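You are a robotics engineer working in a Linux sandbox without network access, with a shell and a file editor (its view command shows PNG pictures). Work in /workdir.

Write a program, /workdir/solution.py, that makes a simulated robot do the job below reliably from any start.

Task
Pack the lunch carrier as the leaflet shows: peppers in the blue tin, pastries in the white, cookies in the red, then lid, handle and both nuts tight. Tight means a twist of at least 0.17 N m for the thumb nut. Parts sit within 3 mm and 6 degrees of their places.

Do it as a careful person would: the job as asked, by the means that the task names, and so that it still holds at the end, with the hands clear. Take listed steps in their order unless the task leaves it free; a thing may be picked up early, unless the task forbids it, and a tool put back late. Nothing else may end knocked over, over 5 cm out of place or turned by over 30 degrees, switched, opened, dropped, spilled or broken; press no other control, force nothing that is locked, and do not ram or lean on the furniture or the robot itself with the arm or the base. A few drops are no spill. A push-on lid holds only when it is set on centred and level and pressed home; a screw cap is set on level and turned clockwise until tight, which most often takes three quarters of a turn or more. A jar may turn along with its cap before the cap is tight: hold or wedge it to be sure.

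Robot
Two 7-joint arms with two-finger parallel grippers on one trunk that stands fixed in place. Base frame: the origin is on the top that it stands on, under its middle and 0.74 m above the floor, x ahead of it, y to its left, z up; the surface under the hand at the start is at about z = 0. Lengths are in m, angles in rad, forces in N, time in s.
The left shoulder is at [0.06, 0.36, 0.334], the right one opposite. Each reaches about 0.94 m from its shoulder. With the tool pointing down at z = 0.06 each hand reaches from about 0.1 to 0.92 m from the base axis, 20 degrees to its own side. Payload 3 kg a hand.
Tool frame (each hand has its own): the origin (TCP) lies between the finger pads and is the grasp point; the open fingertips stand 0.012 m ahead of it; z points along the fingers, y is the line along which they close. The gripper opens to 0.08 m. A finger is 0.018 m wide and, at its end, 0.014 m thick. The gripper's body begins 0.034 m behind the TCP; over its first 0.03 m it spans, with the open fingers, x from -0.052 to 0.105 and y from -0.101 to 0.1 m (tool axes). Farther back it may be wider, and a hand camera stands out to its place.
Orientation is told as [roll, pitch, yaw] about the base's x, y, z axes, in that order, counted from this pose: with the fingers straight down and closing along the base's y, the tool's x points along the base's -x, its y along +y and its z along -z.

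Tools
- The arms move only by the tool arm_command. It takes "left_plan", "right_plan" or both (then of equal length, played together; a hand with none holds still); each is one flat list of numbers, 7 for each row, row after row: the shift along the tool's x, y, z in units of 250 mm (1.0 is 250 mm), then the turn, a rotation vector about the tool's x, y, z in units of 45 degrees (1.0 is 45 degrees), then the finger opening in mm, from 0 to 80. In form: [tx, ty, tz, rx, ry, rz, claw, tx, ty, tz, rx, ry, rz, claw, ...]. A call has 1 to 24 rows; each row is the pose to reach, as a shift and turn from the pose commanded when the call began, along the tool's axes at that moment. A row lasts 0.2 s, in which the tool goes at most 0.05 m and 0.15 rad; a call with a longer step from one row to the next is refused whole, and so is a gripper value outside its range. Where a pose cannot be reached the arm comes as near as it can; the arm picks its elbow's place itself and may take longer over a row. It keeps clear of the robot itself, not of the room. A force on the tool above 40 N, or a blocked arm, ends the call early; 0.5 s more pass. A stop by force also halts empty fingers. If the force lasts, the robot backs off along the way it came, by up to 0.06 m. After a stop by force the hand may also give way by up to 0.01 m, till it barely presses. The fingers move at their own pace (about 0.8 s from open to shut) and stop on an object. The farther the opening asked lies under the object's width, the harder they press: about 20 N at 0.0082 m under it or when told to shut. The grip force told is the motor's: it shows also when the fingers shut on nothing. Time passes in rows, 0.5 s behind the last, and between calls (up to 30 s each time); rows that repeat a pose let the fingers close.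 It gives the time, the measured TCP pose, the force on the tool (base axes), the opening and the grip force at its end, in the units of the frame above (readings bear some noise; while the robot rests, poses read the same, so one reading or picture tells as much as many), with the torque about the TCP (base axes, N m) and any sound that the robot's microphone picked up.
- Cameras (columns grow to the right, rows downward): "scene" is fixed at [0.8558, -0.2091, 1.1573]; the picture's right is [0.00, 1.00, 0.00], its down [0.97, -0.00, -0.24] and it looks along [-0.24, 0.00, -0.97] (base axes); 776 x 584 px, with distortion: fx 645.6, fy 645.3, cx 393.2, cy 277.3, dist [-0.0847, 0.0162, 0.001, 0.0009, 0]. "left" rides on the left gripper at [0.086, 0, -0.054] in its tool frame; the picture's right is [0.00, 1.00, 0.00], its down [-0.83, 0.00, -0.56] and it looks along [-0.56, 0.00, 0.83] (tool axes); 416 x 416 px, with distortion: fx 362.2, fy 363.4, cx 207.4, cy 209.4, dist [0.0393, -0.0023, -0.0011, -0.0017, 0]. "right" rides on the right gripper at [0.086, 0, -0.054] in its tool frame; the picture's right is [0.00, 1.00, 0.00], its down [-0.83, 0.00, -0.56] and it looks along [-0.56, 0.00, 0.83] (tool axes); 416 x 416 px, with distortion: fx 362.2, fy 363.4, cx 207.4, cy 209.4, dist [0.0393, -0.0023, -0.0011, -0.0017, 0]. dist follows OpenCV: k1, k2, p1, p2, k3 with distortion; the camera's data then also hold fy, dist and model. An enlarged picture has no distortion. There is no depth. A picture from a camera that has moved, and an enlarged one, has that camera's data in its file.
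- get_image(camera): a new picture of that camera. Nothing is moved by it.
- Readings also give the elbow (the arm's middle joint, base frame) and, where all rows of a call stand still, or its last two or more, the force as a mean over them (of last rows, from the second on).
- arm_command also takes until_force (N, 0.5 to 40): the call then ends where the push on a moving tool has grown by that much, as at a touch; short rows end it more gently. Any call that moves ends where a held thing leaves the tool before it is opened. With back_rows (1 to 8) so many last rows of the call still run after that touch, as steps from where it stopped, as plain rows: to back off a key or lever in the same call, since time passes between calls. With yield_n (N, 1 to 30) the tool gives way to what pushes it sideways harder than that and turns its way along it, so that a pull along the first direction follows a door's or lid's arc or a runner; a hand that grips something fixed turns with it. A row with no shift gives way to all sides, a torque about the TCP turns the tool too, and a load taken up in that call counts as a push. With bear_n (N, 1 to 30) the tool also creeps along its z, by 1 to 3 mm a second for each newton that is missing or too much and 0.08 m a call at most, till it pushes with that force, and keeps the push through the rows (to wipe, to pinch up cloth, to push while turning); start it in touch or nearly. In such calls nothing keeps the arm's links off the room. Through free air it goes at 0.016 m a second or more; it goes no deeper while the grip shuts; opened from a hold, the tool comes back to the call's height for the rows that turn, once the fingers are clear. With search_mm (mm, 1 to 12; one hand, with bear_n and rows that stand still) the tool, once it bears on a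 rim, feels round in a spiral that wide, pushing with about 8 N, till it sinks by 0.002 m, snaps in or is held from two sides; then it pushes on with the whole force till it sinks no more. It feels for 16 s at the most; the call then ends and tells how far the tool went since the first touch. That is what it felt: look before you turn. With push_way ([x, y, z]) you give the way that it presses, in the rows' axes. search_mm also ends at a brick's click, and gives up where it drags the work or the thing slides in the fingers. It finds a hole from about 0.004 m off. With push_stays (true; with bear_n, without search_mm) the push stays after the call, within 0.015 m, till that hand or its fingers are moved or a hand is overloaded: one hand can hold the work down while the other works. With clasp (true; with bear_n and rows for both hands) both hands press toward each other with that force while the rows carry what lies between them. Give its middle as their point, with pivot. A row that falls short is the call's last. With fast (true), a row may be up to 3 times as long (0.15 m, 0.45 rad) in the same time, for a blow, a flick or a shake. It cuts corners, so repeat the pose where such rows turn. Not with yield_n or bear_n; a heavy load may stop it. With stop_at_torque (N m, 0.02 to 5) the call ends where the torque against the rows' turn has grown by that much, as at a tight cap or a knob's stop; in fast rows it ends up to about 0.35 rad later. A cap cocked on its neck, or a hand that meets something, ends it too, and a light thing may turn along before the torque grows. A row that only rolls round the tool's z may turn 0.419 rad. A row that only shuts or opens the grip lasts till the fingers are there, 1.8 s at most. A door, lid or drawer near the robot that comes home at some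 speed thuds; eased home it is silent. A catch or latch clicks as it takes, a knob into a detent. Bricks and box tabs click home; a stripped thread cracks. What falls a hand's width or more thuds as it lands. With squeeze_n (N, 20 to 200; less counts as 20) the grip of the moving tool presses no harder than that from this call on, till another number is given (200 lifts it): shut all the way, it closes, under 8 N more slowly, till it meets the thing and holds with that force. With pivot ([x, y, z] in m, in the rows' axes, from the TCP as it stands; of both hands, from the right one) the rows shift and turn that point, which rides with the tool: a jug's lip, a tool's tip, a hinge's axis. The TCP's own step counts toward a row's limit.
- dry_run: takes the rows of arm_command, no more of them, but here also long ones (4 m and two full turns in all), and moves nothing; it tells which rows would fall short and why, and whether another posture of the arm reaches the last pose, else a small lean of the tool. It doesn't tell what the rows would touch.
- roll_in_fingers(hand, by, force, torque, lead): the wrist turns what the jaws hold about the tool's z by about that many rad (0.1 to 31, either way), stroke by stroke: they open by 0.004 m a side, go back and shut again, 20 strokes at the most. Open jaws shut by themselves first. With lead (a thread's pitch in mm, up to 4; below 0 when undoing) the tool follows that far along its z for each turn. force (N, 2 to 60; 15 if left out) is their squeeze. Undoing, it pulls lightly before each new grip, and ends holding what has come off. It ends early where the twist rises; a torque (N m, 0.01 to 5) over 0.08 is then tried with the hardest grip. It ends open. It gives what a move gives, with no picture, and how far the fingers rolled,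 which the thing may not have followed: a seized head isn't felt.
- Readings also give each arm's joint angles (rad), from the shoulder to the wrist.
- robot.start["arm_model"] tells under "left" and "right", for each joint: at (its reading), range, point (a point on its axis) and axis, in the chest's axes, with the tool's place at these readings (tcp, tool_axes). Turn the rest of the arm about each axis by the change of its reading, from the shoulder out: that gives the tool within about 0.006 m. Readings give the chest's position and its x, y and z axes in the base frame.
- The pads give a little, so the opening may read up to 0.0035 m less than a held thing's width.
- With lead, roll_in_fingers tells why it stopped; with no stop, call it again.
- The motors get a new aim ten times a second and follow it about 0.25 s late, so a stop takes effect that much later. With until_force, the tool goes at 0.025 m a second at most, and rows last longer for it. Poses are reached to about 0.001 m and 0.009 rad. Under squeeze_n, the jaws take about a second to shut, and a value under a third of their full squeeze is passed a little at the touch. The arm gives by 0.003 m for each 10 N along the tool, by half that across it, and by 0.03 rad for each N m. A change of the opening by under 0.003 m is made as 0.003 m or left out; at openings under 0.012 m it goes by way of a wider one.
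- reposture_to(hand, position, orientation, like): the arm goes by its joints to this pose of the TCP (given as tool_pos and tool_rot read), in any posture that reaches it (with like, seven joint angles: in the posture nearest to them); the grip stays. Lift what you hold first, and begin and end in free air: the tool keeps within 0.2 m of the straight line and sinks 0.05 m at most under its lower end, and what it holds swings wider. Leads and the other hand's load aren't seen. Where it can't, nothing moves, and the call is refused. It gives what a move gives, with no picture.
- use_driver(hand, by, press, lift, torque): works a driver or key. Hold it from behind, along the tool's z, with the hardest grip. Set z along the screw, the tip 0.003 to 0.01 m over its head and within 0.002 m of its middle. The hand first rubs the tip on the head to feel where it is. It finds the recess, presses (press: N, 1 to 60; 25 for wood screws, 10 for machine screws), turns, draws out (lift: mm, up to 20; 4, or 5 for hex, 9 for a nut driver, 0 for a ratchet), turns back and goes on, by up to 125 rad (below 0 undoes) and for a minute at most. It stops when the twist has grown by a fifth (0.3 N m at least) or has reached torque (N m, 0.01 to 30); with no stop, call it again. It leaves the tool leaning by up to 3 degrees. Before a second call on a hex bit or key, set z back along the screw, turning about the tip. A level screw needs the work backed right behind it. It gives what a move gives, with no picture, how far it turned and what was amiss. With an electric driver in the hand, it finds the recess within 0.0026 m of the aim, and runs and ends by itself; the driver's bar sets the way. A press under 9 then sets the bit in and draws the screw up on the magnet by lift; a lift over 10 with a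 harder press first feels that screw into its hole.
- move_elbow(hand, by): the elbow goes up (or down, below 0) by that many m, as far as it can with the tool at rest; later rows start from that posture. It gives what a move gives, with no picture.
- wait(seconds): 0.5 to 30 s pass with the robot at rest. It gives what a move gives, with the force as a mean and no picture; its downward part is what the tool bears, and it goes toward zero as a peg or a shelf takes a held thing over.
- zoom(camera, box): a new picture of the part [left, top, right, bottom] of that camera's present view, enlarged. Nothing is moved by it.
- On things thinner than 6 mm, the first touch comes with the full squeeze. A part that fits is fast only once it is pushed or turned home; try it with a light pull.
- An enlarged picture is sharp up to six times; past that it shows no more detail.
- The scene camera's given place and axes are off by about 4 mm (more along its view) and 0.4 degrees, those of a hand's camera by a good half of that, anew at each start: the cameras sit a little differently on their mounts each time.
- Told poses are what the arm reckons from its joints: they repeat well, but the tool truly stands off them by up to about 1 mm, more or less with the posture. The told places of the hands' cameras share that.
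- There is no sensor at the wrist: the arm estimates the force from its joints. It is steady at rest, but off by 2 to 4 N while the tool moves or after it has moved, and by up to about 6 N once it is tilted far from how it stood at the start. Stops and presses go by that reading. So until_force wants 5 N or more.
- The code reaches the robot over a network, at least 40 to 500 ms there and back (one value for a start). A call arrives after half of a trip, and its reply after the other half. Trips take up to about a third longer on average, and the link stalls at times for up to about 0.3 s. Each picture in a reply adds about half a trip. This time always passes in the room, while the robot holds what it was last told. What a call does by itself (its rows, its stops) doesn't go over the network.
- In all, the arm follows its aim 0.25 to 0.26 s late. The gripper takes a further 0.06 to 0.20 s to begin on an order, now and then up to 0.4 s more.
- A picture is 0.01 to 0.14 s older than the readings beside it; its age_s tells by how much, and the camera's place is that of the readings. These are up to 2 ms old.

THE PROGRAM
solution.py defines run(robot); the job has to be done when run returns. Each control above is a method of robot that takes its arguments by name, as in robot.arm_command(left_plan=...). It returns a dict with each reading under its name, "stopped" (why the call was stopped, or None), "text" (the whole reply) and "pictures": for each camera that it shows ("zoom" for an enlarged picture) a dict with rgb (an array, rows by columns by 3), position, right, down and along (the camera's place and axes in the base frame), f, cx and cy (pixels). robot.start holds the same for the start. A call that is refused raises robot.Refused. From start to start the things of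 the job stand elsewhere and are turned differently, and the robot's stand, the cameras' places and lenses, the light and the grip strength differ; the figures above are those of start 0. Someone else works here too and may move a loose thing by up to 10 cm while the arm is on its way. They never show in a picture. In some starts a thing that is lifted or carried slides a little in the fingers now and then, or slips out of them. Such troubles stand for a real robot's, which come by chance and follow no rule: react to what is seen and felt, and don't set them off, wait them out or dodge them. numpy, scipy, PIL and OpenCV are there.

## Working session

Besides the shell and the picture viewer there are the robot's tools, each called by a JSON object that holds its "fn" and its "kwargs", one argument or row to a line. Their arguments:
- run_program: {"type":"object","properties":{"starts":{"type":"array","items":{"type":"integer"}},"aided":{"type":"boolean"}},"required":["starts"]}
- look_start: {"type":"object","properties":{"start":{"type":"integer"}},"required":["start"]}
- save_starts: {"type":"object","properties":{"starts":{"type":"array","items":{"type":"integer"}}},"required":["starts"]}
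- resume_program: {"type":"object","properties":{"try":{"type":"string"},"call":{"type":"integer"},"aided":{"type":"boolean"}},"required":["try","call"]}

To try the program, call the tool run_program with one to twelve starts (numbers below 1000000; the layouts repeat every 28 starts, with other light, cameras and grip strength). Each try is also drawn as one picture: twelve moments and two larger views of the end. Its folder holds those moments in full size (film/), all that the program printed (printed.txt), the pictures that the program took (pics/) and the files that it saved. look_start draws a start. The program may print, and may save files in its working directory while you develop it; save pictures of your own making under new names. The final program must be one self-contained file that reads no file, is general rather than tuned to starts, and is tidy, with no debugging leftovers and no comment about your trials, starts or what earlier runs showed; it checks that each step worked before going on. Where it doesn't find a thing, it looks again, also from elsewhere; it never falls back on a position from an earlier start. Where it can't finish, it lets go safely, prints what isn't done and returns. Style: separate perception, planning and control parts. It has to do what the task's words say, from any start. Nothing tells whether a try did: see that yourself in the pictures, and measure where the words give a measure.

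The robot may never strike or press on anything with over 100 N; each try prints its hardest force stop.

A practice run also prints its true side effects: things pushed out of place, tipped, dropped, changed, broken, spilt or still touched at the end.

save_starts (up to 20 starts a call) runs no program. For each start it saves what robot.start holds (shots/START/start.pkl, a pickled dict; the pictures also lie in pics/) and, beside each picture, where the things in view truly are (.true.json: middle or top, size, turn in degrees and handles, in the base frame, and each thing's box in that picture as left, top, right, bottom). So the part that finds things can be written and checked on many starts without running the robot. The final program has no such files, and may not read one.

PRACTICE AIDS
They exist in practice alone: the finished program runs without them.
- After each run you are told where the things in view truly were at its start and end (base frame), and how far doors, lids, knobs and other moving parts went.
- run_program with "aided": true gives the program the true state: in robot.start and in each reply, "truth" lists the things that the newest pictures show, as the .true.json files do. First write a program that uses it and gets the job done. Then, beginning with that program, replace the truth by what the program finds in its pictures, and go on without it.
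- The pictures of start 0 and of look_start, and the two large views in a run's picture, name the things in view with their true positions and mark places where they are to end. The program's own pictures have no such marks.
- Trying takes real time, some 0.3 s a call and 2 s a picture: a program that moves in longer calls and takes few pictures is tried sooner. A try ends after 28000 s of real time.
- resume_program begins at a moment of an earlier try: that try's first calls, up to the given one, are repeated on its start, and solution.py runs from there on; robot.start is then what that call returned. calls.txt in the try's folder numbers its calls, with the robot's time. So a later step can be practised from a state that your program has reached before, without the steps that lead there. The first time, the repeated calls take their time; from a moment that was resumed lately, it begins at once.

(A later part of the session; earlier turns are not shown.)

```bash
cd /workdir && wc -l src/*.py && cat src/f_job.py
```

```text
   479 src/a_geometry.py
   220 src/b_fit.py
   452 src/c_find.py
   381 src/d_plan.py
   476 src/e_control.py
   244 src/f_job.py
  2252 total


# ======================================================================================================
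# The job
# ======================================================================================================

ATTEMPTS = 7
SKEWS = np.array([0, 0, 2.5, -2.5, 0]) * DEG  # a part's yaw in the fingers is what the cameras measure worst
ALLOWED_SHIFT, ALLOWED_TURN = 3 * MM, 6 * DEG
MOST_STROKES = 8
LAST_LEG = 30 * DEG  # of a tightening stroke, so that the nut's width is felt at three different turns of its flats


class Packer(Crew):
    """The steps of the leaflet."""

    def __init__(self, robot):
        super().__init__(robot)
        self.served = None  # the place in which a part was last let go
        self.troubles = (Mishap, robot.Refused, ValueError, IndexError)  # the last two: a plan or fit with no solution

    def fetch(self, place):
        """Take up a part for a place, standing it up first if it has fallen over. Returns the arm that holds it."""
        inspected = set()
        for _ in range(8):
            spare = [body for body in self.table.loose if body.kind == place.kind]
            if not spare:
                raise Mishap(f'no {place.kind} is to be seen')
            lodged = [body for body in spare if self.table.lodges(body)]
            body = min(lodged or spare, key=lambda body: body.pose.tilt + np.linalg.norm(body.centre - self.table.frame.centre))
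            if (lodged or body.pose.tilt > 3 * DEG or body.quality < CERTAIN) and body not in inspected:
                self.inspect(body)
                inspected.add(body)
            grips = righting_grips(body) if body.fallen else usual_grips(body.kind)
            drop = FOOD_DROP if body.kind in FOODS and not body.fallen else 0.0
            way = self.choose(body, grips, place.poses(self.table), drop=drop)
            if not way:
                self.rearrange(body)
            elif self.pick(body, way):
                return way.arm
        raise Mishap(f'no {place.kind} could be taken up')

    def rearrange(self, body):
        """Stand a part upright on a free spot; if the hand can't, at least move it there as it lies."""
        spots = free_poses(self.table, body)
        upright = [Pose((*pose.p[:2], MAT_TOP * MM), turn(Z, pose.yaw)) for pose in spots]
        way = self.choose(body, righting_grips(body) if body.fallen else cramped_grips(body), upright)
        if not way and body.fallen:
            way = self.choose(body, cramped_grips(body), handiest(self.arms, body, spots, self.table.bodies(but=body)))
        if not way:
            raise Mishap(f'there is no room for the hand at the {body.kind}')
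        if self.pick(body, way):
            self.set_down(way.arm, way.target)

    def target(self, arm, place):
        return place.nearest(self.table, arm.transfer.target)

    def over(self, arm, place, height, skew=0.0):
        """The tool pose that holds the load over its place, with its base at a height."""
        target = self.target(arm, place)
        return arm.bringing(target.raised(height - target.p[2]).spun(skew))

    def serve(self, arm, place, opening):
        self.served = place
        arm.let_go(opening)
        arm.clear_off()

    def side_views(self, arm, place):
        """Two pictures of a place from the other hand."""
        return self.watch(arm.other, place.poses(self.table)[0].p + Z * 0.01, 0.11, 2)

    def fill(self, place):
        """Put a piece of food into the topmost tin."""
        arm, tin = self.fetch(place), self.table.top
        self.travel({arm: self.over(arm, place, HOVER), arm.other: self.posts(arm.other)[0]})
        side_view = self.watch(arm.other, (tin.centre + arm.tool.p) / 2, 0.12, 1)
        self.gauge(arm, [arm.look(), *side_view], tin)
        goal = release_pose(arm, self.target(arm, place), self.table.carrier)
        if arm.feel(goal.raised(HOVER - goal.p[2]), goal):
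            raise Mishap(f'the {place.kind} met something on its way into the {tin.kind}')
        self.serve(arm, place, arm.transfer.grip.slack)
        self.confirm(place, self.look_in(arm, place.poses(self.table)[0].p, tin))

    def line_up(self, arm, place):
        """Hold the load over its place, and measure how it stands to the part that it must meet."""
        self.travel({arm: self.over(arm, place, HOVER), arm.other: self.posts(arm.other)[0]})
        if place.kind == 'nut':
            views = [arm.look(), *self.watch(arm.other, arm.carried.pose.p - Z * 20 * MM, 50 * MM, 2)]
        else:
            views = self.watch(arm.other, self.table.frame.pose.p + Z * 0.155, 0.105, 2)
        self.gauge(arm, views, place.base(self.table))

    def lower(self, arm, place, skew):
        """Take the load straight down to its place. Returns whether it went all the way."""
        seat = place.height(self.table)
        inside = max(place.entry(self.table) - 10 * MM, seat + 2 * MM)
        blocked = arm.feel(self.over(arm, place, HOVER - 4 * MM, skew), self.over(arm, place, inside, skew),
                           force=PUSH if place.kind == 'nut' else TOUCH)
        if blocked or self.check_load(arm) > 4 * DEG:
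            return False
        arm.feel(arm.aim.raised(seat - 4 * MM - arm.carried.pose.p[2]), force=PUSH)
        return arm.carried.pose.p[2] < seat + 3.5 * MM

    def stack(self, place):
        """Slip a tin, the handle or a nut over the rods, or set the lid on its tin."""
        arm = self.fetch(place)
        for skew in SKEWS:
            self.line_up(arm, place)
            if self.lower(arm, place, skew):
                self.serve(arm, place, arm.transfer.grip.wide)
                return self.confirm(place, self.side_views(arm, place))
            arm.clear_off()
        raise Mishap(f'the {place.kind} does not go on')

    def reach_nut(self, nut, place):
        """Bring open fingers down round a nut on its rod. Returns the arm, and its pose in the middle of a stroke."""
        seats = place.poses(self.table)
        way = self.choose(nut, usual_grips('nut'), seats, swings=(-STROKE / 2, STROKE / 2))
        if not way:
            raise Mishap('there is no room for the hand at a nut')
        arm = way.arm
        arm.claw = way.grip.wide
        self.travel({arm: way.release.raised(40 * MM), arm.other: self.posts(arm.other)[0]})
        views = [arm.look(), *self.watch(arm.other, nut.centre, 50 * MM, 1)]
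        fit_well([nut], views, [belief((2.5, 2.5, 3), 0.01)], 4 * MM, self.table.carrier)
        if nut.quality < PRESENT:
            raise Mishap('a nut is not where it was seen')
        middle = way.release.shifted((nut.pose.p - views[0].slip - way.target.p) * (1, 1, 0))
        if arm.feel(middle.raised(25 * MM), middle):
            raise Mishap('the fingers met something on their way down to a nut')
        return arm, middle

    def tighten(self, arm, middle):
        """Turn a nut that is near the handle until the fingers slip on it and it bears the twist that is asked for."""
        for _ in range(MOST_STROKES):
            if arm.stroke(middle, (STROKE - LAST_LEG, LAST_LEG)) and arm.twist(middle) > TIGHT:
                return
        raise Mishap('a nut does not get tight')

    def screw(self, side, tight):
        """Run a nut down its thread until it nearly touches the handle, and tighten it if asked to."""
        place = Place('nut', (side * ROD_X, 0, SEATS['nut']), (0, np.pi))
        nut = min((body for body in self.table.carrier if body.kind == 'nut'), key=lambda body: place.error(self.table, body))
        arm, middle = self.reach_nut(nut, place)
        while nut.pose.p[2] > (SEATS['nut'] + 0.8) * MM:
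            arm.stroke(middle)
            nut.pose = nut.pose.raised(-STROKE / (2 * np.pi) * PITCH * MM)
        if tight:
            self.tighten(arm, middle)
        arm.let_go(OFF_NUT)
        arm.clear_off()
        nut.pose = self.check(place, self.side_views(arm, place), known=nut).pose

    def check(self, place, views, known=None):
        """Check in some pictures that a part sits in its place, and return it. It may be known as packed already."""
        base, part = place.base(self.table), Body(place.kind, place.poses(self.table)[0])
        seen = base.at(base.pose) if place.on_tin else self.table.whole(base, but=known)
        scenery = [body for body in self.table.carrier if body is not base and place.on_tin]
        fit_well([part, seen], views, [LOOSE, STANDING], 3.5 * MM, scenery)
        self.track(base, seen, views, [part, *scenery])
        shift, angle = place.error(self.table, part)
        present = shows(part, views, [seen, *scenery]) and turned_right(part, views, [seen, *scenery])
        if not present or shift > ALLOWED_SHIFT or angle > ALLOWED_TURN:
            raise Mishap(f'the {place.kind} does not sit in its place')
        loose_fit = place.kind in FOODS
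        return part.at(part.pose.levelled(place.height(self.table)) if loose_fit else place.nearest(self.table, part.pose))

    def confirm(self, place, views):
        """Note a part as packed, if the pictures show it in its place."""
        self.table.carrier.append(self.check(place, views))

    def take_stock(self):
        """Free the hands after a mishap, and find everything anew."""
        self.free_hands()
        self.survey()

    def sits(self, place, views):
        try:
            self.confirm(place, views)
        except Mishap:
            return False
        return True

    def seek(self, places):
        """Look for a part that is unaccounted for: on the carrier, along the way it was carried, and round the carrier.

        Returns whether it has come to rest in one of the places.
        """
        kind, middle = places[0].kind, places[0].poses(self.table)[0].p + Z * 0.02
        views = self.look_round(middle, 0.3)
        if any(self.sits(place, views) for place in places):
            return True
        for spot in (middle, *self.trail, *self.table.frame.pose(circle(90, 0, count=4))):
            if self.table.lacks(kind):
                found = self.table.locate_part(views if spot is middle else self.look_round(spot, 0.3), kind, spot)
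                self.table.loose += filter(None, [found])
        return False

    def pack(self, places, again):
        """Fill the first free one of some places, unless an earlier attempt turns out to have filled one."""
        places = [place for place in places if not place.taken(self.table)]
        kind = places[0].kind
        if not (again and (self.table.lacks(kind) or self.served in places) and self.seek(places)):
            (self.fill if kind in FOODS else self.stack)(places[0])

    def steps(self):
        """The whole job as named steps. Each is told whether it is being tried again.

        The handle rocks on the lid's knob, so both nuts are run down before either is tightened.
        """
        steps = [(f'packing a {place.kind}', partial(self.pack, places)) for places in leaflet_order() for place in places]
        return steps + [('running the second nut down', lambda again: self.screw(1, tight=False)),
                        ('tightening the first nut', lambda again: self.screw(-1, tight=True)),
                        ('tightening the second nut', lambda again: self.screw(1, tight=True))]

    def persist(self, name, step):
        """Do a step, trying again after mishaps. Returns whether it worked."""
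        self.tried = []
        for attempt in range(ATTEMPTS):
            try:
                if attempt or not self.table.carrier:
                    self.take_stock()
                step(attempt > 0)
                return True
            except self.troubles as trouble:
                print(f'While {name}: {trouble}.')
        return False

    def retire(self):
        """Let go of everything and take both hands away from the table."""
        try:
            self.free_hands()
            self.travel({arm: arm.parking for arm in self.arms})
        except self.troubles as trouble:
            print(f'While taking the hands away: {trouble}.')


def run(robot):
    packer = Packer(robot)
    steps = packer.steps()
    while steps and packer.persist(*steps[0]):
        steps.pop(0)
    packer.retire()
    print('Not done: ' + ', '.join(name for name, _ in steps) + '.' if steps else 'The carrier is packed.')
```

```bash
cd /workdir && cat src/e_control.py
```

```text
# ======================================================================================================
# Control: routes to arm commands
# ======================================================================================================

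ROWS_PER_CALL = 24
TOUCH, PUSH = 6.0, 12.0  # newtons
TIGHT = 0.17  # newton metres
NUT_SQUEEZE = 22  # newtons: the pads then slip on a nut that is tight, before the carrier turns along
TWIST_STEP = 5 * DEG
NUT_FLATS = 22.7 * MM  # the width of a nut across its flats
OFF_NUT = (HOLDS['nut'].width + 6) * MM  # the opening at which the fingers pass round a nut
PARKING = {'left': (0.48, 0.5, 0.36), 'right': (0.43, -0.65, 0.36)}  # beside the work, in free air
HOVER = (ROD_TOP + 14) * MM  # the height of a part's base over the carrier, before it goes down


class Mishap(Exception):
    """A step did not go as planned."""


class Arm:
    """One arm: its latest readings, its camera and what it carries."""

    def __init__(self, robot, side):
        self.robot, self.side = robot, side
        self.sign = 1 if side == 'left' else -1
        self.shoulder = np.array(robot.start['chest position']) + robot.start['arm_model'][side]['point'][0]
        self.lens = robot.start['pictures'][side]
        self.parking = Pose(PARKING[side], DOWN)
        self.mount = None  # the correction of the camera's told place, once it is calibrated
        self.other = None
        self.load = None  # the carried body, with its pose in the tool frame
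        self.transfer = None  # how it was taken
        self.read(robot.start)
        self.aim, self.claw = self.tool, self.opening  # what the arm and the fingers were last told

    def read(self, reply):
        angles = Rotation.from_euler('xyz', reply[f'{self.side}_tool_rot'])
        self.tool = Pose(reply[f'{self.side}_tool_pos'], angles.as_matrix() @ DOWN)
        self.opening = reply[f'{self.side}_gripper_width']
        self.squeeze = reply[f'{self.side}_gripper_force']
        self.torque = np.array(reply[f'{self.side}_ft_torque'])
        self.joints = np.array(reply[f'{self.side}_joint angles'])

    @property
    def carried(self):
        return self.load and self.load.at(self.tool @ self.load.pose)

    @property
    def pinching(self):
        """Whether the fingers have stopped on something."""
        return self.squeeze > 1.5 and self.opening > self.claw + 0.5 * MM

    @property
    def firmness(self):
        """How firmly the load's pose in the fingers is known."""
        return belief((2.5, 0.6, 2.5), (1.5, 2 if self.load.kind in FOODS else 4, 2), self.tool.R)

    def pause(self, seconds):
        self.read(self.robot.wait(seconds=seconds))

    def hold(self, body):
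        self.load = body.at(self.tool.inverse() @ body.pose)

    def bringing(self, target):
        """The tool pose that brings the load to a pose. A round load keeps the spin at which it was taken."""
        return target @ self.load.pose.inverse()

    def posture(self, tool):
        return Posture(self.shoulder, self.sign, tool)

    def hull(self, tool):
        """Points all over the hand and its load, and under the arm's links."""
        points = [tool(hand_skin(max(self.opening, self.claw))), self.posture(tool).skin]
        return np.vstack(points + ([tool(self.load.skin)] if self.load else []))

    def swing(self, goal):
        """By how much the heading must change on the way to the goal, keeping within the wrist's range."""
        sideways = wrap(bearing(goal.p - self.shoulder) - bearing(self.aim.p - self.shoulder))
        rough = self.sign * (self.posture(goal).joints[6] - self.joints[6]) + sideways
        return rough + wrap(heading_of(goal) - heading_of(self.aim) - rough)

    def is_at(self, goal, distance=6 * MM, angle=2 * DEG):
        return all(np.less(self.tool.gap(goal), (distance, angle)))

    def plan(self, route):
        """A route's poses as rows, counted from the last aim. A number in a route sets the fingers."""
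        rows, back, pose, claw, spin = [], self.aim.inverse(), self.aim, self.claw, np.zeros(3)
        for item in route:
            pose, claw = (item, claw) if isinstance(item, Pose) else (pose, item)
            step = back @ pose
            short = turn_vector(step.R)
            spin = min(short, short - 2 * np.pi * unit(short), key=lambda option: np.linalg.norm(option - spin))
            rows.append([*step.p / 0.25, *spin / (45 * DEG), float(np.clip(claw / MM, 0, 80))])
        return rows

    def reaches(self, goal):
        """Whether the arm can get over a pose and then down to it."""
        lead = Pose((*goal.p[:2], max(goal.p[2] + 0.05, 0.21)), goal.R)
        route = [self.posture(pose).eased for pose in sweep(self.tool, lead, self.swing(lead), 10)[1:-1]] + [lead, goal]
        reply = self.robot.dry_run(**{f'{self.side}_plan': np.ravel(self.plan(route)).tolist()})
        return 'fall short' not in reply['text']

    @property
    def wound(self):
        """Whether the upper arm has turned half round, as it may when it passes the vertical."""
        return abs(self.joints[2]) > np.pi / 2

    def raise_elbow(self):
        """The elbow drifts to the side as the hand moves. Bring it back up, where the plans expect it.

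        An upper arm that leans back has to be held closer to that, or it winds round on its way forward.
        """
        for _ in range(3):
            aside = abs(np.sin(self.joints[1]) * np.sin(self.joints[2]))
            if aside > (0.28 if self.joints[1] > 0 else 0.18) and not self.wound:
                self.read(self.robot.move_elbow(hand=self.side, by=0.3))

    def run(self, route, **options):
        """Play a route. Returns why it was stopped, if it was."""
        return play({self: route}, **options)

    def go(self, *goals, pace=1.0, **options):
        """Go straight through some poses. Returns why the move was stopped, if it was."""
        for _ in range(3):
            stopped = self.run(straight(self.aim, *goals, pace=pace), **options)
            if not slipped(stopped):
                return stopped
            goals = goals[-1:]
        raise Mishap('the grip does not hold')

    def rise(self, height, pace=1.0):
        if self.go(self.aim.raised(height), pace=pace):
            raise Mishap('the hand is held down')

    def clear_off(self):
        """Go straight up until the load is higher than the rods, or the empty hand higher than the whole carrier."""
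        missing = (HOVER if self.load else HOVER + 25 * MM) - self.hull(self.tool)[:, 2].min()
        if missing > 2 * MM:
            self.rise(missing)

    def feel(self, *goals, force=TOUCH):
        """Go straight through some poses, slowly. Returns whether a touch of that force ended the move."""
        return bool(self.go(*goals, pace=0.5, until_force=force))

    def grip(self, kind):
        """Close on a part. Food is held by the opening alone, which is asked for again where the fingers overshoot."""
        claw = HOLDS[kind].claw * MM
        for _ in range(3):
            self.run([claw], squeeze_n=20 if kind in FOODS else 200)
            if self.opening > claw - 1.5 * MM:
                break

    def let_go(self, opening):
        self.run([opening])
        self.load = self.transfer = None

    def roll(self, start, angle):
        """Rows that only turn the tool about its own axis; clockwise, seen from above, for a positive angle."""
        count = int(abs(angle) / ROW_ROLL) + 1
        return [start.spun(angle * (k + 1) / count) for k in range(count)]

    def work_nut(self, route, **options):
        """Play a route that must leave a nut between the fingers."""
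        if self.run(route, **options) or not self.pinching or self.opening < NUT_FLATS - MM:
            raise Mishap('the nut is not between the fingers')

    def regrip(self, middle):
        """Let go of a nut, turn back to where a stroke begins, and take hold of it again."""
        rows = self.roll(self.aim, turn_vector(self.aim.R.T @ middle.spun(-STROKE / 2).R)[2])
        self.work_nut([OFF_NUT, *rows, rows[-1], 0.0], squeeze_n=NUT_SQUEEZE)

    def stroke(self, middle, legs=(STROKE,)):
        """Take a new hold of a nut and turn it clockwise.

        Returns whether it was felt to slip: its flats and corners then change the opening from one leg to the next.
        """
        self.regrip(middle)
        openings = [self.opening]
        for leg in legs:
            self.work_nut(self.roll(self.aim, leg))
            openings.append(self.opening)
        return np.ptp(openings) > 0.2 * MM

    def twist(self, middle):
        """Turn a nut in small steps until it begins to force the fingers off its flats.

        Returns the torque that it bears then, read against open fingers.
        """
        self.regrip(middle)
        narrowest = self.opening
        for _ in range(int(STROKE / TWIST_STEP)):
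            self.work_nut([self.aim.spun(TWIST_STEP)])
            narrowest = min(narrowest, self.opening)
            if narrowest + 0.2 * MM < self.opening and narrowest < NUT_FLATS + 0.5 * MM:
                break
        held = self.torque[2]
        self.let_go(OFF_NUT)
        return held - self.torque[2]

    def blinds(self):
        return [(solid, pose, 2 * MM) for solid, pose in hand_pieces(self.tool, self.opening)]

    def look(self, centre=None, radius=None):
        """A picture from the hand's camera; enlarged round a ball, if one is given."""
        if centre is None:
            picture = self.robot.get_image(camera=self.side)['pictures'][self.side]
        else:
            seen = (self.tool @ CAMERA @ (self.mount or Pose())).inverse()(centre)
            depth, edge = max(seen[2], 0.03), min(self.lens['rgb'].shape[:2])
            half = np.clip(self.lens['f'] * radius / depth * np.linalg.norm(seen) / depth, edge / 12, edge / 2)
            middle = np.clip(seen[:2] / depth * self.lens['f'] + (self.lens['cx'], self.lens['cy']), half, edge - half)
            box = np.r_[middle - half, middle + half].round().astype(int).tolist()
            picture = self.robot.zoom(camera=self.side, box=box)['pictures']['zoom']
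        return View(picture, self.mount, self.blinds()[:2 * len(FINGER)] + self.other.blinds())


def slipped(stopped):
    """Whether a call ended because the grip went slack. A light grip does that without losing its load, too."""
    return 'left the tool' in (stopped or '')


def play(routes, **options):
    """Play one call's worth of the routes of one or both arms together. Returns why it was stopped, if it was."""
    plans = {arm: arm.plan(route[:ROWS_PER_CALL]) for arm, route in routes.items()}
    count = max(map(len, plans.values()))
    flat = {f'{arm.side}_plan': np.ravel(rows + rows[-1:] * (count - len(rows))).tolist() for arm, rows in plans.items()}
    reply = next(iter(plans)).robot.arm_command(**flat, **options)
    for arm, rows in plans.items():
        arm.read(reply)
        arm.other.read(reply)
        last = np.array(rows[-1])
        arm.aim, arm.claw = arm.aim @ Pose(last[:3] * 0.25, turn(last[3:6], 45 * DEG)), last[6] * MM
        on_course = not reply['stopped'] and arm.is_at(arm.aim, 2 * MM, DEG)
        arm.aim = arm.aim.toward(arm.tool, 0.35 if on_course else 1)  # the joints move in steps, so readings scatter
    return reply['stopped']


# ======================================================================================================
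# Control: what the two arms do together, guided by their cameras
# ======================================================================================================

TOURS = (  # what the left and the right camera look at: x, y, the distance, and the slant in degrees
    [((0.48, 0.15, 0.56, 15), (0.46, -0.42, 0.60, 22)), ((0.52, 0.25, 0.45, 0), (0.48, -0.28, 0.52, 0)),
     ((0.52, 0.03, 0.45, 0), (0.50, -0.52, 0.52, 0))],
    [((0.62, 0.00, 0.45, 15), (0.58, -0.60, 0.50, 15)), ((0.60, 0.40, 0.45, 15), (0.55, -0.20, 0.45, 15)),
     ((0.42, 0.35, 0.50, 0), (0.34, -0.30, 0.50, 0))],
)


class Crew:
    """Both arms, and what they know of the table."""

    def __init__(self, robot):
        self.robot = robot
        self.left, self.right = self.arms = Arm(robot, 'left'), Arm(robot, 'right')
        self.left.other, self.right.other = self.right, self.left
        self.table = Table()
        self.tried = []  # the ways in which the present step has been set about
        self.trail = []  # points along the way of the part that was last lost from the fingers

    def advance(self, goals):
        """Take one or both hands through free air toward their goals, as far as one call goes."""
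        terrain = Terrain(self.table.bodies(), 15 * MM)
        stopped = play({arm: transit(arm, goal, terrain) for arm, goal in goals.items()})
        if stopped and not slipped(stopped):
            raise Mishap(f'a move was stopped: {stopped}')
        for arm in goals:
            if stopped and arm.load:
                self.check_load(arm)
            arm.raise_elbow()

    def unwind(self, arm):
        """Turn an upper arm back, in the free air of its parking place."""
        for _ in range(3):
            if not arm.is_at(arm.parking, 50 * MM, 20 * DEG):
                self.advance({arm: arm.parking})
        arm.read(self.robot.reposture_to(hand=arm.side, position=arm.parking.p.tolist(), orientation=[0, 0, 0],
                                         like=arm.posture(arm.parking).joints.tolist()))
        arm.aim = arm.tool

    def travel(self, goals):
        """Take one or both hands to their goals."""
        for _ in range(6):
            for arm in goals:
                if arm.wound:
                    self.unwind(arm)
            remaining = {arm: goal for arm, goal in goals.items() if not arm.is_at(goal, 3 * MM, DEG)}
            if not remaining:
                return
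            self.advance(remaining)
        if not all(arm.is_at(goal, 15 * MM, 4 * DEG) for arm, goal in goals.items()):
            raise Mishap('a hand did not get to its goal')

    def posts(self, arm):
        """Two poses from which a hand can watch the other one work on the carrier, the nearer one first."""
        return viewpoints([arm], self.table.bodies(), self.table.frame.pose.p + Z * ROD_TOP * MM, 0.42, 60,
                          -arm.sign * np.array([90, 100, 110]), (-30, 30))[1]

    def make_way(self, arm, points):
        """Take the other hand out of the way of this one, which is going to work at some points."""
        def clear(pose):
            return all(arm.sign * (point - pose.p)[1] > 0.08 and np.linalg.norm((point - pose.p)[:2]) > 0.24 for point in points)

        if not clear(arm.other.tool):
            self.travel({arm.other: next(filter(clear, self.posts(arm.other)), arm.other.parking)})

    def watch(self, arm, centre, radius, count):
        """Pictures from one or both of an arm's watch posts."""
        views = []
        for post in self.posts(arm)[:count]:
            if not arm.is_at(post, 20 * MM, 4 * DEG):
                self.travel({arm: post})
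            views.append(arm.look(centre, radius))
        return views

    def survey(self):
        """Look the table over, from a second set of places too if need be, and find everything anew."""
        shots = []
        for tour in TOURS:
            for stop in tour:
                self.travel({arm: eye_pose(np.array([x, y, 0]), distance, 0, slant * DEG)
                             for arm, (x, y, distance, slant) in zip(self.arms, stop)})
                shots += [(arm, arm.look()) for arm in self.arms]
            views = [view for _, view in shots]
            furnished = self.table.locate_fixtures(views)
            if self.table.locate_carrier(views):
                for arm, view in shots:
                    view.mount = arm.mount or self.calibrate(arm)
                if self.table.locate_parts(views) and furnished:
                    return
        if not self.table.carrier:
            raise Mishap('the frame is not to be seen')

    def calibrate(self, arm):
        """Find how a camera sits on its mount, by looking at the frame from three sides."""
        frame, views = self.table.frame, []
        self.make_way(arm, [frame.centre + 0.2 * side * Y for side in SIDES])
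        ahead = bearing(frame.centre - arm.shoulder) / DEG
        for pose in viewpoints([arm], self.table.bodies(), frame.centre, 0.27, 34, ahead + np.arange(-40, 41, 20), (80, 0, -80))[1]:
            self.travel({arm: pose})
            views.append(arm.look(frame.centre, 0.115))
        fit_well([frame], views, [RESTING], 6 * MM, calibrate=True)
        if frame.quality < PRESENT:
            raise Mishap('the frame is not where it was seen')
        arm.mount = views[0].mount
        return arm.mount

    def look_round(self, centre, distance):
        """Two pictures of a spot from above, taken from two sides."""
        arms = sorted(self.arms, key=lambda arm: np.linalg.norm(centre - arm.shoulder))
        arm, poses = viewpoints(arms, self.table.bodies(), centre, distance, 35, range(0, 360, 10), (-40, 40))
        self.make_way(arm, [pose.p for pose in poses])
        views = []
        for pose in poses:
            self.travel({arm: pose})
            views.append(arm.look())
        return views

    def look_in(self, arm, place, tin):
        """Two pictures of a place in a tin: from where the hand is, and from about a quarter turn further round."""
        views = [arm.look(tin.centre, 0.085)]
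        distance, headings = (HOVER + 0.1 - place[2]) / np.cos(22 * DEG), heading_of(arm.tool) / DEG + np.array([-75, 75])
        self.travel({arm: viewpoints([arm], self.table.bodies(), place, distance, 22, headings)[1][0]})
        return views + [arm.look(tin.centre, 0.085)]

    def inspect(self, body):
        """Look at a loose part, or round where it lay, and note how it lies now."""
        found = self.table.locate_part(self.look_round(body.centre, 0.24 + body.shape.radius), body.kind, body.centre, but=body)
        if not found:
            self.table.loose.remove(body)
            self.table.phantoms.append(body)
            raise Mishap(f'the {body.kind} is not where it was seen')
        body.pose, body.quality = found.pose, found.quality

    def choose(self, body, grips, targets, **options):
        """The best way to bring a body to one of the targets that an arm can really go, if there is any."""
        favourite = self.right if body.kind in (*TIN_HEIGHT, 'lid') else self.left
        verdicts = {}

        def within_reach(way, pose):
            key = (way.arm, *pose.p.round(4), *pose.R.round(3).ravel())
            if key not in verdicts and len(verdicts) < 40:
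                self.make_way(way.arm, [way.pick.p, way.target.p])
                verdicts[key] = way.arm.reaches(pose)
            return verdicts.get(key)

        ways = transfers((favourite, favourite.other), body, grips, targets, self.table.bodies(but=body), self.tried, **options)
        return next((way for way in ways if within_reach(way, way.release) and within_reach(way, way.pick)), None)

    def pick(self, body, way):
        """Take a part up. Returns False, with its pose corrected, if it doesn't lie as was thought."""
        arm, grip = way.arm, way.grip
        lead = (70 if body.kind in TIN_HEIGHT else 45) * MM
        self.make_way(arm, [way.pick.p])
        arm.claw = grip.wide
        self.travel({arm: way.pick.raised(lead)})
        others = [other for other in self.table.bodies(but=body) if other not in self.table.fixtures]
        mats = None if self.table.lodges(body) else self.table.mats
        seen = refit(body.at(way.origin), [arm.look()], mats, others, least_paint=SHADED)
        if seen.quality < PRESENT:
            self.tried.append(way)
            self.inspect(body)
            return False
        body.pose, pick = seen.pose, seen.pose @ grip.pose
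        if any(np.greater(pick.gap(way.pick), (7 * MM, 10 * DEG))):
            return False
        self.tried.append(way)
        if Terrain(self.table.bodies(but=body), MM).gap(pick(hand_skin(grip.wide))) < 0:
            return False
        if arm.feel(pick.raised(lead - 15 * MM), pick):
            raise Mishap(f'the fingers met something on their way down to the {body.kind}')
        arm.grip(body.kind)
        self.table.loose.remove(body)
        arm.hold(seen.at(seen.pose.shifted(arm.tool.R[:, 1] * ((arm.tool.p - pick.p) @ arm.tool.R[:, 1]))))
        arm.transfer = Transfer(arm, grip, seen.pose, way.target)
        arm.rise(25 * MM, pace=0.4)
        self.check_load(arm)
        return True

    def holds(self, arm):
        """Whether the load is still in the fingers; how it sits there is noted. Food is held too lightly to be felt."""
        held, view = arm.carried, arm.look()
        fit_well([held], [view], [arm.firmness], 4 * MM)
        seen = shows(held, [view], least_paint=SHADED)
        if seen:
            arm.hold(held)
        if held.kind in FOODS:
            return seen
        if not arm.pinching:
            arm.pause(1.0)
        return arm.pinching

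    def check_load(self, arm):
        """See that the load is still in the fingers. Returns by what angle it has turned in them."""
        before = arm.load
        if not self.holds(arm):
            raise Mishap(f'the {before.kind} is not in the fingers')
        return before.pose.gap(arm.load.pose)[1]

    def set_down(self, arm, target):
        """Stand the load on the table."""
        self.make_way(arm, [target.p])
        self.travel({arm: arm.bringing(target).raised(25 * MM)})
        arm.feel(arm.bringing(target).raised(MM))
        self.table.loose.append(arm.load.at(target))
        arm.let_go(arm.transfer.grip.wide)
        arm.rise(40 * MM)

    def free_hands(self):
        """Put back what a hand holds, and take both hands up and away from what they were at."""
        for arm in self.arms:
            if arm.load and self.holds(arm):
                arm.clear_off()
                self.set_down(arm, return_pose(arm, self.table))
            elif arm.load or arm.pinching:
                if arm.load:
                    self.trail = np.linspace(arm.carried.centre, arm.transfer.origin.p, 3) * (1, 1, 0)
                arm.let_go(arm.opening + 4 * MM)
            arm.clear_off()

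    def track(self, base, seen, views, scenery):
        """Take note of where a part of the carrier has been seen."""
        if seen.quality < PRESENT or not turned_right(seen, views, scenery):
            raise Mishap('the carrier is not where it was seen')
        self.table.follow(base, seen.pose)

    def gauge(self, arm, views, base):
        """Measure the load and a part of the carrier in the same pictures, so that the cameras' errors cancel."""
        held, seen = arm.carried, base.at(base.pose)
        scenery = [body for body in self.table.carrier if body is not base]
        fit_well([held, seen], views, [arm.firmness, STANDING], 3.5 * MM, scenery)
        self.track(base, seen, views, [held, *scenery])
        if not shows(held, views, [seen, *scenery], SHADED) or not turned_right(held, views, [seen, *scenery]):
            raise Mishap(f'the {held.kind} is not held as was thought')
        arm.hold(held)
```

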